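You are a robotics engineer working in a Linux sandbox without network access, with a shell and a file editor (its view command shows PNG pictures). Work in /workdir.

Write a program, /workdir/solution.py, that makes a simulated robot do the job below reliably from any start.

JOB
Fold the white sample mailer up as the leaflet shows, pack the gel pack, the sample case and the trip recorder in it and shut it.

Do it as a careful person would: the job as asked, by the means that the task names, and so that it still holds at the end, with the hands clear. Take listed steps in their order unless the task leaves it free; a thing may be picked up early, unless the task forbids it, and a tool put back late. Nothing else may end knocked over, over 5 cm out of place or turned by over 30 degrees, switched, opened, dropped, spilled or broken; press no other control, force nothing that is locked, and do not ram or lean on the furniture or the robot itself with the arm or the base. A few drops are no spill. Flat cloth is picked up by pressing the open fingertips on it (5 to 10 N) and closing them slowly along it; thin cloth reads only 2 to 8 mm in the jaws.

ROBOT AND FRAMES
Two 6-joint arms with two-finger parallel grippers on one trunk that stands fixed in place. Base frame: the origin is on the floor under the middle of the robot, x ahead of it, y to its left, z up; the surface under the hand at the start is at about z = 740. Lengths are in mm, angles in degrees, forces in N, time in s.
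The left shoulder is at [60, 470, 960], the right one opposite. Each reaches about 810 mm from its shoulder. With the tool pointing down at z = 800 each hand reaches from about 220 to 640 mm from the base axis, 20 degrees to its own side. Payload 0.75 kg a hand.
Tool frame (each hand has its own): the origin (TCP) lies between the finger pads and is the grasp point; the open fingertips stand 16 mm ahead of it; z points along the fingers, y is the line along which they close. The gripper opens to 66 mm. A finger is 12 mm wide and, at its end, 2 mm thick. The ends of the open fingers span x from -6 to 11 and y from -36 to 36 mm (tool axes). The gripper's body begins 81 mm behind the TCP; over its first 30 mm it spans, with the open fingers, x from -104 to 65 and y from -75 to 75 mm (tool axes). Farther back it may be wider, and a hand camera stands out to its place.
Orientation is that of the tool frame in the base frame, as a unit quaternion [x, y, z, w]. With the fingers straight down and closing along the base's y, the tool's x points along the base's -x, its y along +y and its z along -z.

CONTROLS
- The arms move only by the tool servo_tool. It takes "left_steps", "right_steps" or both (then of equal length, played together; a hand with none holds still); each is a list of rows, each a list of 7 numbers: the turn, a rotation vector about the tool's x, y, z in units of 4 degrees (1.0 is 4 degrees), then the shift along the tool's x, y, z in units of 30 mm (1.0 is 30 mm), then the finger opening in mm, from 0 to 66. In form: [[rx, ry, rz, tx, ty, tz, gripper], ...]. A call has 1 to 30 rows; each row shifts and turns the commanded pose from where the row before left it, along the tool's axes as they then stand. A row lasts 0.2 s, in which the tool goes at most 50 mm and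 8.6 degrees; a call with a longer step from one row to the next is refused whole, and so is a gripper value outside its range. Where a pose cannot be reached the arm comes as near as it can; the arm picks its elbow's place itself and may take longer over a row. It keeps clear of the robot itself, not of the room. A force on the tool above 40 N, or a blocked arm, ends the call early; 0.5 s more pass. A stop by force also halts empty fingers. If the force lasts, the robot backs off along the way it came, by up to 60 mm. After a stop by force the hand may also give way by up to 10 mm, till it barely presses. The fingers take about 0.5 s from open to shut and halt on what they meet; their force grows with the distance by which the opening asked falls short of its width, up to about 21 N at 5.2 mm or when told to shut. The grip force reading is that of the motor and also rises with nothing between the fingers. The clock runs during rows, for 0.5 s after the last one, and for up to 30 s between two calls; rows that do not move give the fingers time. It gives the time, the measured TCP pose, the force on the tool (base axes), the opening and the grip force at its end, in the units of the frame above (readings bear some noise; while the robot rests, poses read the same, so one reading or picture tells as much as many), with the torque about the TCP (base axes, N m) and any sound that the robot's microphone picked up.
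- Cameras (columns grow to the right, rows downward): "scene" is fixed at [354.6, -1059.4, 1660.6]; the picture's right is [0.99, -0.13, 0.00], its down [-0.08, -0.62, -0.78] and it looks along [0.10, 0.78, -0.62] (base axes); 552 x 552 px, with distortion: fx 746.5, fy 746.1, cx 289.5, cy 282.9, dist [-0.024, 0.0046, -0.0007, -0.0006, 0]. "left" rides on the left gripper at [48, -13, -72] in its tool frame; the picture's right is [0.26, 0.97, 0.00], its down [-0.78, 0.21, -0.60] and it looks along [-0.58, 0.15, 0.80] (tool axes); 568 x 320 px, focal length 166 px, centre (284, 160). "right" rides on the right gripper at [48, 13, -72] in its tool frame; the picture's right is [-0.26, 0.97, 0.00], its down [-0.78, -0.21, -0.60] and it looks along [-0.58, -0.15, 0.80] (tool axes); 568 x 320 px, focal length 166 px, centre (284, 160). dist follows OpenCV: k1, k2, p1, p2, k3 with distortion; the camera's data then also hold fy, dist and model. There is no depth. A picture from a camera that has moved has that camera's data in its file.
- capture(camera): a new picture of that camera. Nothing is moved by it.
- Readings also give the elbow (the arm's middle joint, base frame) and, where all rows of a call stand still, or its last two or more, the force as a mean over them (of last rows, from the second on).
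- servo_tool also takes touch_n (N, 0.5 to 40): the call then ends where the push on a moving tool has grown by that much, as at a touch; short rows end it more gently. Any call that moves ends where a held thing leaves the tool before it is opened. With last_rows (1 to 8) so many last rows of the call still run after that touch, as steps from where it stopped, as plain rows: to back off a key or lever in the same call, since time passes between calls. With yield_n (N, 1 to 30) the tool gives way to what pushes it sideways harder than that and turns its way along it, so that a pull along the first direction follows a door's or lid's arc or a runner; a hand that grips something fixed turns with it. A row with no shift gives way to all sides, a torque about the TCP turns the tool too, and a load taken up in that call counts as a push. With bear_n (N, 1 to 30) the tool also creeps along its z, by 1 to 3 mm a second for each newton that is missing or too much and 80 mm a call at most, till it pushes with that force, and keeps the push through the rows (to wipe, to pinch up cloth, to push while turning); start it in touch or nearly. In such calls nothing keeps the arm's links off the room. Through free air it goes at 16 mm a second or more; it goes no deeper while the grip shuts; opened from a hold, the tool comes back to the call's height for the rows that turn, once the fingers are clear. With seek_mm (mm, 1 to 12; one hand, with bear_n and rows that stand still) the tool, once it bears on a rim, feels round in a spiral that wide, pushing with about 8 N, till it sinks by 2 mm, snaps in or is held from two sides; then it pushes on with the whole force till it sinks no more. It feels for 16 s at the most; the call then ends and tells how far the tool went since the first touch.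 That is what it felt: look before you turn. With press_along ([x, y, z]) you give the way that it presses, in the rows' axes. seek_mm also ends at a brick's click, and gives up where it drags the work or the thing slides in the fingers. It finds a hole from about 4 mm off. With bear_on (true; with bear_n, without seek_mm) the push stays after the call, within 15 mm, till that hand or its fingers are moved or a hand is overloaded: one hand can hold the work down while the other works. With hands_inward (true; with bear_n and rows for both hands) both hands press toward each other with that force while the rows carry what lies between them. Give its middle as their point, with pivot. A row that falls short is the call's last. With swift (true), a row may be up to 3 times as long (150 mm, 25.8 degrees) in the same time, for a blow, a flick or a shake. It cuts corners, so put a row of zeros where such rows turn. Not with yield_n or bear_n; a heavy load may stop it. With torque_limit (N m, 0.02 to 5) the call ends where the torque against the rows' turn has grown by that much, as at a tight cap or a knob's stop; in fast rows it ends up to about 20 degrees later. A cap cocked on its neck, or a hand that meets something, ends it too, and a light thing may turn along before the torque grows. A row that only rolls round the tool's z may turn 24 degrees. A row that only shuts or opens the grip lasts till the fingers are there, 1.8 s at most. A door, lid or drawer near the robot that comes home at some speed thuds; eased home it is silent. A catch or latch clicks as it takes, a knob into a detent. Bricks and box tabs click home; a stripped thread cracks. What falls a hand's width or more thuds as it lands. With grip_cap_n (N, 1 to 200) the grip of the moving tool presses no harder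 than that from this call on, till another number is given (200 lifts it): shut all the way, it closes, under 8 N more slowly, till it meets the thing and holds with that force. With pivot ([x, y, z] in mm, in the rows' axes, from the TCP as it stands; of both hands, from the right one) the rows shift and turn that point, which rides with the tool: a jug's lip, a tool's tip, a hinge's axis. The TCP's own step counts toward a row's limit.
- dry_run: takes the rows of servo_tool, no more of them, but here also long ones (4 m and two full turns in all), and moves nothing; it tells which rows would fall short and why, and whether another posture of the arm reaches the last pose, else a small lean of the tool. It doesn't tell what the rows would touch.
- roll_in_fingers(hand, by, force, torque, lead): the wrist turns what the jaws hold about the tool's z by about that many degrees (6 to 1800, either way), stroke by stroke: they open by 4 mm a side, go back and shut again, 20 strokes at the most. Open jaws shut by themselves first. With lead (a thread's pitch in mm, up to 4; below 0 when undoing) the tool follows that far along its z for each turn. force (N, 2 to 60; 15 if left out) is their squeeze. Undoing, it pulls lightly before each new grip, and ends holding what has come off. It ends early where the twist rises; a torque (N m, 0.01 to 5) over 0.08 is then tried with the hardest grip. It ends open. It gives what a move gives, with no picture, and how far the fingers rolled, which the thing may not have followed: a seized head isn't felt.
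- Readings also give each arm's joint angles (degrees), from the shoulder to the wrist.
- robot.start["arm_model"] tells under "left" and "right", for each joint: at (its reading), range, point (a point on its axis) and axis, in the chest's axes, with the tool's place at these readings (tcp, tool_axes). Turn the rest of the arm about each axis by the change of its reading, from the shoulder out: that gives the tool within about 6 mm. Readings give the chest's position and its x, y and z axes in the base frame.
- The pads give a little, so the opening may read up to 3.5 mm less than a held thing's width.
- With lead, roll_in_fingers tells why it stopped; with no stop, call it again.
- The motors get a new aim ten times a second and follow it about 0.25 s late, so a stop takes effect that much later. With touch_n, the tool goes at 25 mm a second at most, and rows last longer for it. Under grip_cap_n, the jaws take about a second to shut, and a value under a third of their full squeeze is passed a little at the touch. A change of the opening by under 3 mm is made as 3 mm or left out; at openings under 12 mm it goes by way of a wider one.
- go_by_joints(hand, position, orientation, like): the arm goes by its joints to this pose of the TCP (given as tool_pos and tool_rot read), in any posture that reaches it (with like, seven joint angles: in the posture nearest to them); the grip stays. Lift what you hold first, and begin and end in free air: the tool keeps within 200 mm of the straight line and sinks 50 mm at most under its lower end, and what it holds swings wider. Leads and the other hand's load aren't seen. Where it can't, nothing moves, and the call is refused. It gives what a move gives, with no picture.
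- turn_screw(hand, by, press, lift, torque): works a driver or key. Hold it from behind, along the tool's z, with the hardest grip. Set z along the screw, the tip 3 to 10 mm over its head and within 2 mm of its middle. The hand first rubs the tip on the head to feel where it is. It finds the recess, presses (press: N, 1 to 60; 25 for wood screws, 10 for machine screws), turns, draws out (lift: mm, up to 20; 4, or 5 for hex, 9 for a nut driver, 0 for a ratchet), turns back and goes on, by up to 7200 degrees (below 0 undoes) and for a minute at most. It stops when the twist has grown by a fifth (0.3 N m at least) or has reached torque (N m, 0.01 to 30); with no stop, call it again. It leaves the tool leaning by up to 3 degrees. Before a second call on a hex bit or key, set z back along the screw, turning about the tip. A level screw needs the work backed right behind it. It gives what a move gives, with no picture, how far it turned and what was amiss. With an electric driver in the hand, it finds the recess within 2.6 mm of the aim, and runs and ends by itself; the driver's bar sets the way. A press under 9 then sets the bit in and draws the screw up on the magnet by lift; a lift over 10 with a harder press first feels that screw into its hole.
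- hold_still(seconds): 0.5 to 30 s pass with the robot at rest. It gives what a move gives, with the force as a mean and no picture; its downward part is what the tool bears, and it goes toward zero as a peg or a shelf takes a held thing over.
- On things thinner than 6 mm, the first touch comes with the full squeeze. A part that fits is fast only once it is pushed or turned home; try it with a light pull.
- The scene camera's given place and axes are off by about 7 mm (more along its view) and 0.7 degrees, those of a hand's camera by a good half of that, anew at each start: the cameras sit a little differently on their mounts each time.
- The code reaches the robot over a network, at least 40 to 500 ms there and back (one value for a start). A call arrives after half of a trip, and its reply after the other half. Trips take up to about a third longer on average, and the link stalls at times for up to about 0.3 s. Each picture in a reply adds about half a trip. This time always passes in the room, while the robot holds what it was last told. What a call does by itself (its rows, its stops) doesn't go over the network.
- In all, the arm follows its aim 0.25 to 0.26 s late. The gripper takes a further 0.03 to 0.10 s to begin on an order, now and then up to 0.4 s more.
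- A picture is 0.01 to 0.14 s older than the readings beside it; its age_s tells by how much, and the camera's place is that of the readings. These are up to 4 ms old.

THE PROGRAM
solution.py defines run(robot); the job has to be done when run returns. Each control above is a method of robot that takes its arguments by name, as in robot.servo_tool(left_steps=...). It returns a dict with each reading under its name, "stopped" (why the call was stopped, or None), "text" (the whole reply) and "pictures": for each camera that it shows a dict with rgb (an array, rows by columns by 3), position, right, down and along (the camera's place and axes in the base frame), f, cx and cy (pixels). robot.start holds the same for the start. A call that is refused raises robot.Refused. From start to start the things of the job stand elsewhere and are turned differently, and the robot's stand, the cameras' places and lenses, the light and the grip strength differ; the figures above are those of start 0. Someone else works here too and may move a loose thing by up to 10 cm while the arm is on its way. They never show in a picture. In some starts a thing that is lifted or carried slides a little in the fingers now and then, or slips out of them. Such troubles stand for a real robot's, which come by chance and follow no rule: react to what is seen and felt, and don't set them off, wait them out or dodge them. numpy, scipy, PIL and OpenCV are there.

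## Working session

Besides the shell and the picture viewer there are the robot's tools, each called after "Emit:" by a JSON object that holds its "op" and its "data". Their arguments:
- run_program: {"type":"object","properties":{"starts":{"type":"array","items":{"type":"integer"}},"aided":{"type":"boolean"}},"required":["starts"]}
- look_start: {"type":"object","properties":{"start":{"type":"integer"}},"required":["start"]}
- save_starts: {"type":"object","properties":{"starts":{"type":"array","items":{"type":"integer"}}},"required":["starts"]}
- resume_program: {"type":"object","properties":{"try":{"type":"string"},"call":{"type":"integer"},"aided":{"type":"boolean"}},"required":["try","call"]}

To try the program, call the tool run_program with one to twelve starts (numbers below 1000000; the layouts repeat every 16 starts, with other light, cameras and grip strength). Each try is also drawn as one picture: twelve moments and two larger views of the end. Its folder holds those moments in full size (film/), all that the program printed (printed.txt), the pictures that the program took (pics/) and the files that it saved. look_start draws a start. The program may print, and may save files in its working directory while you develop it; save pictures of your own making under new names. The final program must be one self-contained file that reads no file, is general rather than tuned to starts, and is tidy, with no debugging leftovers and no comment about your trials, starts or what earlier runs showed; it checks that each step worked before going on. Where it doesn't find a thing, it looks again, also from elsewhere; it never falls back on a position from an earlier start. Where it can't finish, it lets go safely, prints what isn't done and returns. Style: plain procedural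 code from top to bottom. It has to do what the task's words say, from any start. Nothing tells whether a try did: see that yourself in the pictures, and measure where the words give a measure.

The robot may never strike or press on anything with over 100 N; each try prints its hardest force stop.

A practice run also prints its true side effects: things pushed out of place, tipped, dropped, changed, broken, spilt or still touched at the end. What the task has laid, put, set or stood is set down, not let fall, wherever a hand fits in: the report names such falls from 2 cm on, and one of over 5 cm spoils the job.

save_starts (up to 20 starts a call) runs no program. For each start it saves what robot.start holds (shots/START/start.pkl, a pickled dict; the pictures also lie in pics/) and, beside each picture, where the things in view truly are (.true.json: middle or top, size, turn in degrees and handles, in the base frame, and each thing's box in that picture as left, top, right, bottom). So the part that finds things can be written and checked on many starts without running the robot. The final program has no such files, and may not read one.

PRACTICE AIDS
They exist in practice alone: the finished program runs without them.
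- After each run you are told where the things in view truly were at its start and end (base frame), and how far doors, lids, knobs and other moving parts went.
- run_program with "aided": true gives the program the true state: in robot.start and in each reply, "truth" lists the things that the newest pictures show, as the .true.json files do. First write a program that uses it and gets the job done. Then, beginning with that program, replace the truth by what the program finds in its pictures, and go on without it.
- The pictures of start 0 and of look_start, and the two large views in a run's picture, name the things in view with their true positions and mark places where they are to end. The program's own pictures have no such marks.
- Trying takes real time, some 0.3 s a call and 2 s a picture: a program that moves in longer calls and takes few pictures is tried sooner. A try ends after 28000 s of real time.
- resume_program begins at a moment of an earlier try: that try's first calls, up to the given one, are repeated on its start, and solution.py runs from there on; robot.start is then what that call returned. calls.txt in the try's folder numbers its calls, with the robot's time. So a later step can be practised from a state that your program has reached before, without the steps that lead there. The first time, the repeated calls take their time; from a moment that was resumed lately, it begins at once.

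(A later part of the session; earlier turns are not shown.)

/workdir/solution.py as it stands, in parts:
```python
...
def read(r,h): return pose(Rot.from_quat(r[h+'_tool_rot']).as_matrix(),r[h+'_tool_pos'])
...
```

View /workdir/v/a.png

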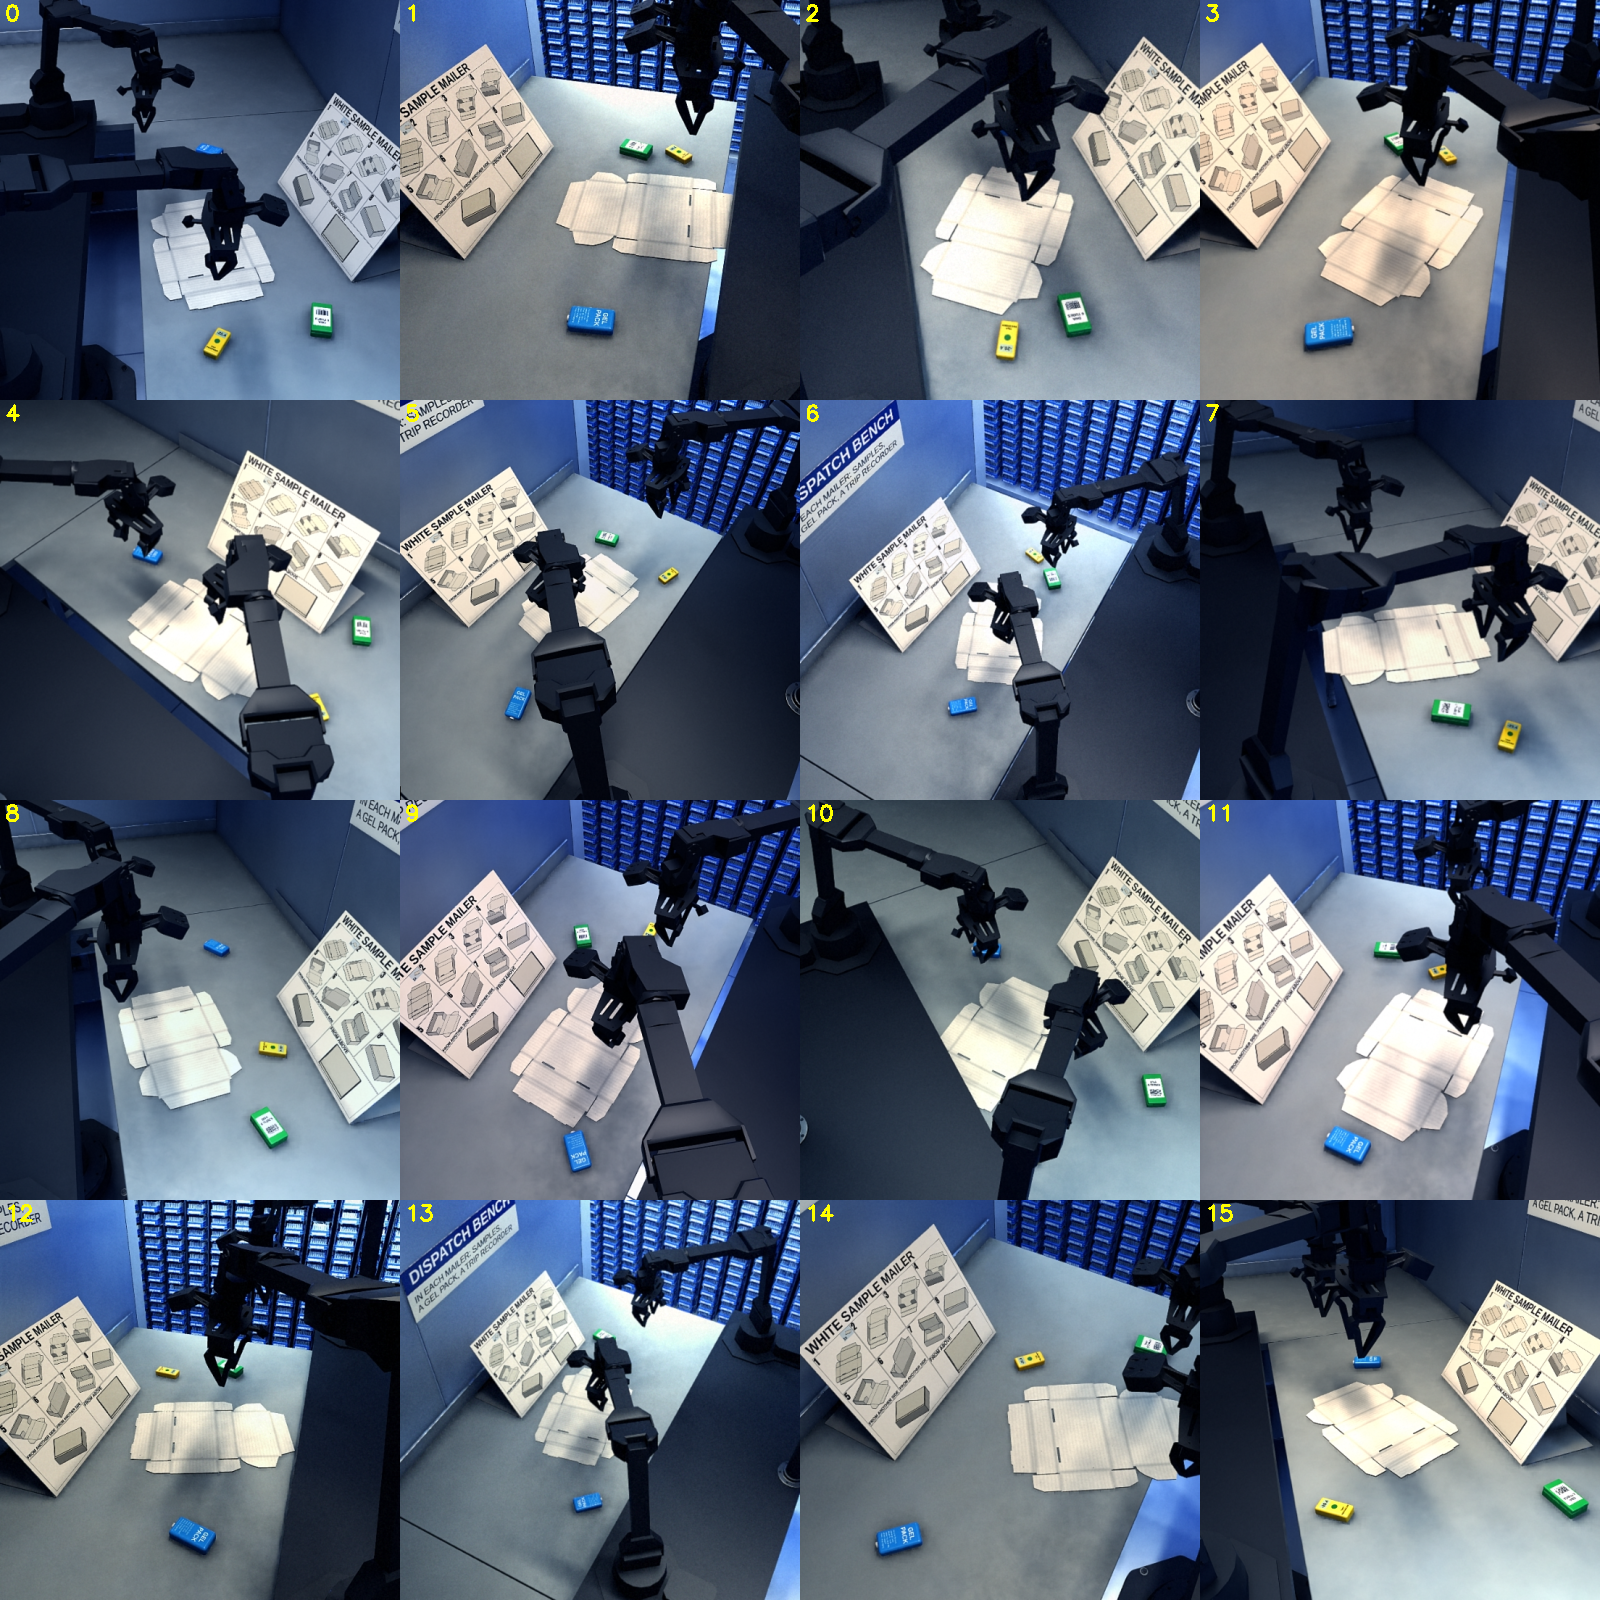

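```bash
mkdir -p /workdir/src && cd /workdir && cat > src/a_core.py <<'E'
"""Folds the sample mailer, packs it and shuts it.

Lengths are in mm, angles in degrees, forces in N. Poses are 4 x 4 matrices.
The mailer's frame has its origin under the middle of the floor, X along the
front wall and Y toward the lid.
"""
import cv2
import numpy as np
from scipy.spatial.transform import Rotation

HANDS = ('left', 'right')
SIDE = {'left': 1, 'right': -1}
OTHER = {'left': 'right', 'right': 'left'}
TABLE = 740.0
EX, EY, EZ = np.eye(3)

S = {}  # what the program knows: the robot, its last reply, the arms, the mailer


class Trouble(Exception):
    """A step can't be finished."""


# ---------------------------------------------------------------- geometry

def sin(deg):
    return np.sin(np.radians(deg))


def cos(deg):
    return np.cos(np.radians(deg))


def wrap(deg, period=360):
    return (deg + period / 2) % period - period / 2


def unit(v):
    return np.array(v, float) / np.linalg.norm(v)


def heading(v):
    return np.degrees(np.arctan2(v[1], v[0]))


def level(deg):
    return np.array([cos(deg), sin(deg), 0.0])


def turn(axis, deg):
    x, y, z = axis
    k = np.array([[0, -z, y], [z, 0, -x], [-y, x, 0]]) / np.linalg.norm(axis)
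    return np.eye(3) + sin(deg) * k + (1 - cos(deg)) * k @ k


def turn_vector(R):
    return np.degrees(Rotation.from_matrix(R).as_rotvec())


def pose(R, p):
    T = np.eye(4)
    T[:3, :3], T[:3, 3] = R, p
    return T


def inverse(T):
    return pose(T[:3, :3].T, -T[:3, :3].T @ T[:3, 3])


def apply(T, points):
    return np.asarray(points, float) @ T[:3, :3].T + T[:3, 3]


def shifted(T, by):
    return pose(T[:3, :3], T[:3, 3] + by)


def twist(x, centre=(0, 0, 0)):
    """A shift x[:3] and a turn x[3:] about centre."""
    R = Rotation.from_rotvec(np.radians(x[3:6])).as_matrix()
    return pose(R, x[:3] + centre - R @ centre)


def difference(A, B):
    """The twist that leads from A to B, in A's axes."""
    D = inverse(A) @ B
    return np.r_[D[:3, 3], turn_vector(D[:3, :3])]


def axes(along, closing):
    """Tool axes with the fingers along one direction, closing along another."""
    z = unit(along)
    y = unit(closing - z * (z @ closing))
    return np.column_stack([np.cross(y, z), y, z])


def placed(R, point, on_tool):
    """The tool pose that puts the tool's point on_tool at point."""
    return pose(R, np.asarray(point, float) - R @ np.asarray(on_tool, float))


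def line(A, B, step=20, angle=5):
    """Poses from A (left out) to B."""
    d = difference(A, B)
    n = int(np.ceil(max(np.linalg.norm(d[:3]) / step, np.linalg.norm(d[3:]) / angle, 1)))
    return [A @ twist(d * (i + 1) / n) for i in range(n)]


# ---------------------------------------------------------------- arms

JOINTS = [0, 1, 3, 4, 5, 6]
LOWEST = np.array([-170, -100, 8, -165, 10, -170])
HIGHEST = np.array([170, 68, 170, 165, 122, 170])
FRICTION = np.array([0.14, 0.68, 0.43, 0.2, 0.22, 0.1])     # degrees of lag
STIFFNESS = np.array([750, 2200, 3500, 170, 650, 180])      # N mm per degree
DROOP = np.array([0, -0.15, 0, 0, 0, 0])
CHEST = np.array([0, 0, 960.0])


def forward(hand, q):
    """The tool's pose by the arm's model, and its change per degree of each joint."""
    model = S[hand]['model']
    R, t, columns = np.eye(3), CHEST, []
    for angle, k in zip(q, JOINTS):
        axis, point = unit(model['axis'][k]), np.array(model['point'][k])
        columns.append((R @ axis, R @ point + t))
        Q = turn(axis, angle - model['at'][k])
        t, R = t + R @ (point - Q @ point), R @ Q
    T = pose(R @ S[hand]['tool axes'], R @ model['tcp'] + t)
    a, p = np.array(columns).transpose(1, 0, 2)
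    return T, np.vstack([np.radians(np.cross(a, T[:3, 3] - p).T), a.T])


def shoulder(hand):
    return CHEST + S[hand]['model']['point'][1]


def backward(hand, T, q):
    """Joint angles near q for a pose by the model, and how far they miss it."""
    q, weight = np.array(q, float), np.array([1, 1, 1, 3.5, 3.5, 3.5])
    for _ in range(30):
        C, J = forward(hand, q)
        miss = weight * np.r_[T[:3, 3] - C[:3, 3], turn_vector(T[:3, :3] @ C[:3, :3].T)]
        if np.linalg.norm(miss) < 0.02:
            break
        J = J * weight[:, None]
        step = np.linalg.solve(J.T @ J + 1e-3 * np.eye(6), J.T @ miss)
        q += step * min(1, 25 / np.abs(step).max())
    return q, np.linalg.norm(miss)


def true_pose(hand, q, errors=None):
    """Where the tool is at these joint readings, after calibration."""
    e = S[hand]['errors'] if errors is None else errors
    return twist(e[6:12], shoulder(hand)) @ forward(hand, q + e[:6])[0]


def joints_for(hand, T, near):
    """The joint readings at which the tool truly is at T, or None."""
    e = S[hand]['errors']
    q, miss = backward(hand, inverse(twist(e[6:12], shoulder(hand))) @ T, near + e[:6])
    q = q - e[:6]
    return q if miss < 0.5 and np.all(q > LOWEST) and np.all(q < HIGHEST) else None


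def posture_for(hand, T):
    """Joint readings for T with the elbow up and the wrist bent down, or None."""
    wrist = T[:3, 3] - 200 * T[:3, 2] - shoulder(hand)
    if np.linalg.norm(wrist) > 604:
        return None
    for roll in (0, 120, -120):
        seed = np.array([-SIDE[hand] * heading(wrist), 20, 80, 0, 70, roll])
        q = joints_for(hand, T, seed)
        if q is not None:
            return q
    return None


def read_pose(hand):
    reply = S['reply']
    return pose(Rotation.from_quat(reply[hand + '_tool_rot']).as_matrix(), reply[hand + '_tool_pos'])


def read_joints(hand):
    return backward(hand, read_pose(hand), np.array(S['reply'][hand + '_joint angles'])[JOINTS])[0]


def where(hand, on_tool=None):
    """The tool's pose as it stands, or the place of a point of it."""
    T = true_pose(hand, read_joints(hand))
    return T if on_tool is None else apply(T, on_tool)


def aim(hand):
    """The pose that the hand was last sent to."""
    return true_pose(hand, S[hand]['q'])


def start_arms(robot):
    S.update(robot=robot, reply=robot.start)
    for hand in HANDS:
        model = robot.start['arm_model'][hand]
        S[hand] = {'model': model, 'errors': np.zeros(18), 'gap': 66.0, 'force': np.zeros(3),
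                   'tool axes': Rotation.from_matrix(np.array(model['tool_axes']).T).as_matrix()}
        S[hand].update(command=read_pose(hand), q=read_joints(hand))


def drive(plans, rest=2):
    """Plays, for each hand, a list of (joint readings, force to press with, finger gap).

    The joints are soft, so each command leads by what friction and that force
    take. Returns False if the robot stopped the move.
    """
    commands = {}
    count = max(len(plan) for plan in plans.values()) + rest
    for hand, plan in plans.items():
        arm, sense, commands[hand] = S[hand], np.zeros(6), []
        for i in range(count):
            q, force, gap = plan[min(i, len(plan) - 1)]
            sense = np.clip(sense + (q - arm['q']) / 0.08, -1, 1) * (i < count - 1 or rest == 0)
            push = np.degrees(forward(hand, q)[1][:3].T @ force) / STIFFNESS
            commands[hand].append((forward(hand, q + FRICTION * sense + DROOP + push)[0], gap))
            arm.update(q=q, force=force, gap=gap)
    rows = {hand: [] for hand in plans}
    for i in range(count):
        parts = max(len(line(S[hand]['command'], commands[hand][i][0], 48, 8.4)) for hand in plans)
        for hand in plans:
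            T, gap = commands[hand][i]
            for left in range(parts, 0, -1):
                d = difference(S[hand]['command'], T) / left
                rows[hand].append([*map(float, np.r_[d[3:] / 4, d[:3] / 30]), float(gap)])
                S[hand]['command'] = S[hand]['command'] @ twist(d)
    for i in range(0, len(rows[hand]), 30):
        S['reply'] = S['robot'].servo_tool(**{h + '_steps': r[i:i + 30] for h, r in rows.items()})
        if S['reply']['stopped']:
            for hand in plans:
                S[hand].update(command=read_pose(hand), q=read_joints(hand), force=np.zeros(3))
            return False
    return True


def plan_for(hand, poses, force=(0, 0, 0), gap=None):
    """A plan through the poses; force and gap are one value or one for each pose."""
    forces = np.broadcast_to(np.array(force, float), (len(poses), 3))
    gaps = np.broadcast_to(S[hand]['gap'] if gap is None else gap, len(poses))
    q, plan = S[hand]['q'], []
    for T, f, g in zip(poses, forces, gaps):
        q = joints_for(hand, T, q)
        if q is None:
            raise Trouble(f'the {hand} hand does not reach {T[:3, 3].round()}')
        plan.append((q, f, g))
    return plan


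def follow(hand, poses, force=(0, 0, 0), gap=None, rest=2):
    return drive({hand: plan_for(hand, poses, force, gap)}, rest)


def move(hand, T, force=(0, 0, 0), gap=None, step=20, rest=2):
    return follow(hand, line(aim(hand), T, step), force, gap, rest)


def travel(goals, gaps=None):
    """Swings one hand or both through free air, joint by joint, to their goal poses."""
    plans = {}
    for hand, T in goals.items():
        q0, q1 = S[hand]['q'], posture_for(hand, T)
        if q1 is None:
            raise Trouble(f'the {hand} hand does not reach {T[:3, 3].round()}')
        gap = (gaps or {}).get(hand, S[hand]['gap'])
        marks = [true_pose(hand, q) for q in np.linspace(q0, q1, 6)]
        size = np.sum([np.abs(np.linalg.norm(difference(A, B).reshape(2, 3), axis=1))
                       for A, B in zip(marks, marks[1:])], axis=0)
        n = int(max(size[0] / 30, size[1] / 5.5)) + 2
        plans[hand] = []
        for share in (1 - cos(np.linspace(0, 180, n + 1)[1:])) / 2:
            q = q0 + (q1 - q0) * share
            C = true_pose(hand, q)
            sag = marks[0][2, 3] + (T[2, 3] - marks[0][2, 3]) * share - C[2, 3]
            raised = joints_for(hand, shifted(C, sag * EZ), q) if sag > 1 else None
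            plans[hand].append((q if raised is None else raised, np.zeros(3), gap))
    if not drive(plans):
        raise Trouble('an arm met something on its way')
E
cat > src/z_dev.py <<'E'

# ---- dev only
import pickle, time, glob, os
np.set_printoptions(precision=1,suppress=True,linewidth=200)
LOG=[]
class Spy:
    def __init__(s,robot,n=0): s.r=robot; s.n=n; s.start=robot.start; s.Refused=robot.Refused; s.tag=''
    def __getattr__(s,k):
        f=getattr(s.r,k)
        def g(**kw):
            s.n+=1; r=f(**kw)
            if r.get('stopped'): print(s.n,'STOP',r['stopped'])
            if k=='capture':
                c=kw['camera']
                LOG.append(dict(cam=c,tag=s.tag,pic=r['pictures'][c],truth=r.get('truth'),r={a:b for a,b in r.items() if a not in('pictures','truth')},n=s.n,S=state()))
                s.tag=''
            return r
        return g
def state():
    import copy
    return copy.deepcopy({k:v for k,v in S.items() if k not in('robot','reply')})
def savelog(): pickle.dump(LOG,open('log.pkl','wb'))
def snap(c,tag=''):
    S['robot'].tag=tag; S['reply']=S['robot'].capture(camera=c); return S['reply']['pictures'][c]
def mark(name):
    pickle.dump((S['robot'].n,state()),open('mark_%s.pkl'%name,'wb')); print('MARK',name,S['robot'].n)
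def restore(robot,path):
    n,st=pickle.load(open(path,'rb')); S.update(st); S.update(robot=Spy(robot,n),reply=robot.start)
SHORT={'left side':'sL','right side':'sR','left front ear':'feL','right front ear':'feR','left back ear':'beL','right back ear':'beR','front wall':'front','wall top':'top','inner wall':'inner','back wall':'back','lid':'lid','left lid wing':'wL','right lid wing':'wR','lid flap':'flap'}
def tangles(truth=None):
    truth=truth or S['reply'].get('truth') or []
    return {SHORT[t['name'][20:]]:t['now'] for t in truth if 'now' in t and abs(t['now'])>0.5}
def tbox(truth=None):
    for t in truth or S['reply'].get('truth') or []:
        if t['name']=='white sample mailer': return t['centre'],t['yaw'],t['tilt']
def trueB(truth=None):
    truth=truth or S['reply']['truth']
    T={t['name'][20:]:t for t in truth if t['name'].startswith('white')}
    m=T['']; a=np.radians(m['yaw']); B=pose(turn(EZ,m['yaw']),[*m['centre'][:2],740])
    piv={'back wall':(0,56.6),'front wall':(0,-56.6),'left side':(-91.5,0),'right side':(91.5,0)}
    if abs(T.get('lid',{'now':9})['now'])+abs(T.get('back wall',{'now':9})['now'])<3: piv['lid flap']=(0,202.7); piv['lid']=(0,99.7);piv['left lid wing']=(-87,151.4);piv['right lid wing']=(87,151.4)
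    A=[piv[k] for k in piv if k in T]; Bq=[T[k]['pivot'][:2] for k in piv if k in T]
    if len(A)>1:
        A=np.array(A,float);Bq=np.array(Bq,float); a0=A-A.mean(0); b0=Bq-Bq.mean(0)
        num=(a0[:,0]*b0[:,1]-a0[:,1]*b0[:,0]).sum()+8000*np.sin(a); den=(a0*b0).sum()+8000*np.cos(a); a=np.arctan2(num,den)
        B[:3,:3]=turn(EZ,np.degrees(a)); B[:2,3]=Bq.mean(0)-B[:2,:2]@A.mean(0)
    return B
def sh(h,on=(0,0,16),tag='',B=None):
    B=S.get('mailer',np.eye(4)) if B is None else B; r=S['reply']; I=inverse(B)
    print(S['robot'].n,tag,h[0],'w',apply(I@aim(h),on),'at',apply(I,where(h,on)),'F',I[:3,:3]@np.array(r[h+'_wrist_force']),'g',r[h+'_finger_gap'],tbox(),tangles())
def run(robot):
    try: main(robot)
    finally: savelog()
E
cat > src/e.py <<'E'
def pointing(hand,target,dist,tilt,az,roll):
    s=SIDE[hand]; a=heading(target-shoulder(hand))+s*az
    z=level(a)*sin(tilt)-EZ*cos(tilt)
    R=axes(z,level(a+90))@turn(EZ,s*roll)
    return pose(R,target-z*dist)
def main(robot):
    start_arms(Spy(robot))
    B=trueB(); c=apply(B,[0,44,0])
    park={h:pose(axes(-EZ,EY),[300,SIDE[h]*520,980]) for h in HANDS}
    travel(park); snap('scene','clear')
    for h in HANDS:
        s=SIDE[h]
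        for (dx,dy,d,tilt,az,roll) in [(0,0,230,20,0,0),(-30,50,130,5,0,60),(-30,50,110,5,0,-70),(0,0,110,40,0,0),(0,30,120,50,-40,90),(0,60,70,50,-40,90),(40,60,90,50,-40,-90),(0,30,110,45,-40,0),(0,40,110,35,50,0),(-30,60,70,15,-40,130),(-30,60,80,15,-40,-130),(0,0,170,35,-20,30)]:
            T=pointing(h,c+[dx,s*dy,0],d,tilt,az,roll)
            if posture_for(h,T) is None: print('skip',h,dx,dy,d); continue
            travel({h:T}); e0=difference(T,where(h)); t0=S['reply']['time_s']
            snap(h); e1=difference(T,where(h)); print(h[0],S[h]['q'],e0,e1[:3],round(S['reply']['time_s']-t0,2))
        S['reply']=S['robot'].hold_still(seconds=5); print('5s',difference(T,where(h)))
        move(h,T,gap=20); snap(h,'g20'); move(h,T,gap=0); snap(h,'g0'); move(h,T,gap=66)
        travel({h:park[h]})
E
cat src/a_core.py src/z_dev.py src/e.py > solution.py
python3 - <<'E'
import pickle,time
exec(open('solution.py').read())
class R: start=pickle.load(open('shots/1/start.pkl','rb'))
start_arms(R)
for h in HANDS:
    t=time.time(); print(S[h]['q'],posture_for(h,aim(h)),time.time()-t)
    for a in [(230,20,0,0),(130,5,0,60),(110,5,0,-70),(70,50,-40,90),(70,50,-40,-90),(70,15,-40,130),(70,15,-40,-130)]:
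        t=time.time(); T=pointing(h,np.array([400,SIDE[h]*50,740.]),*a); print(a,posture_for(h,T),T[:3,0].round(2),round(time.time()-t,3))
E
```

```text
[60.6 16.8 68.8 -0.1 95.3 60.4] [60.6 16.8 68.8 -0.1 95.3 60.4] 0.001367330551147461
(230, 20, 0, 0) [51.  10.1 99.6 -0.  50.3 -0. ] [-0.6  0.7 -0.3] 0.001
(130, 5, 0, 60) [ 51.   36.8  71.9  -0.1  66.3 -60. ] [ 0.4  0.9 -0. ] 0.001
(110, 5, 0, -70) [51.  38.6 72.6  0.  63.8 69.9] [-0.9 -0.3 -0. ] 0.001
(70, 50, -40, 90) [ 31.9  38.2 106.8  86.   41.2 138.2] [ 1. -0. -0.] 0.004
(70, 50, -40, -90) [ 31.8  38.2 106.7  85.8  41.3 -41.6] [-1.  0. -0.] 0.001
(70, 15, -40, 130) None [ 0.8 -0.6  0.2] 0.004
(70, 15, -40, -130) [45.7 38.5 83.1 14.2 48.6 76.1] [-0.8 -0.6  0.2] 0.001
[51.  11.3 84.3  0.  85.3 50.6] [51.  11.3 84.3  0.  85.3 50.6] 0.0011184215545654297
(230, 20, 0, 0) [51.  10.1 99.6 -0.  50.4 -0. ] [-0.6 -0.7 -0.3] 0.001
(130, 5, 0, 60) [ 51.   36.8  71.8  -0.   66.4 -60. ] [ 0.4 -0.9 -0. ] 0.001
(110, 5, 0, -70) [51.  38.6 72.6  0.1 63.8 69.9] [-0.9  0.3 -0. ] 0.001
(70, 50, -40, 90) [ 31.8  38.2 106.8  85.9  41.2 138.3] [ 1.  0. -0.] 0.004
(70, 50, -40, -90) [ 31.8  38.2 106.8  85.8  41.3 -41.6] [-1. -0. -0.] 0.002
(70, 15, -40, 130) None [0.8 0.6 0.2] 0.006
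(70, 15, -40, -130) [45.7 38.5 83.1 14.2 48.6 76.1] [-0.8  0.6  0.2] 0.002
```

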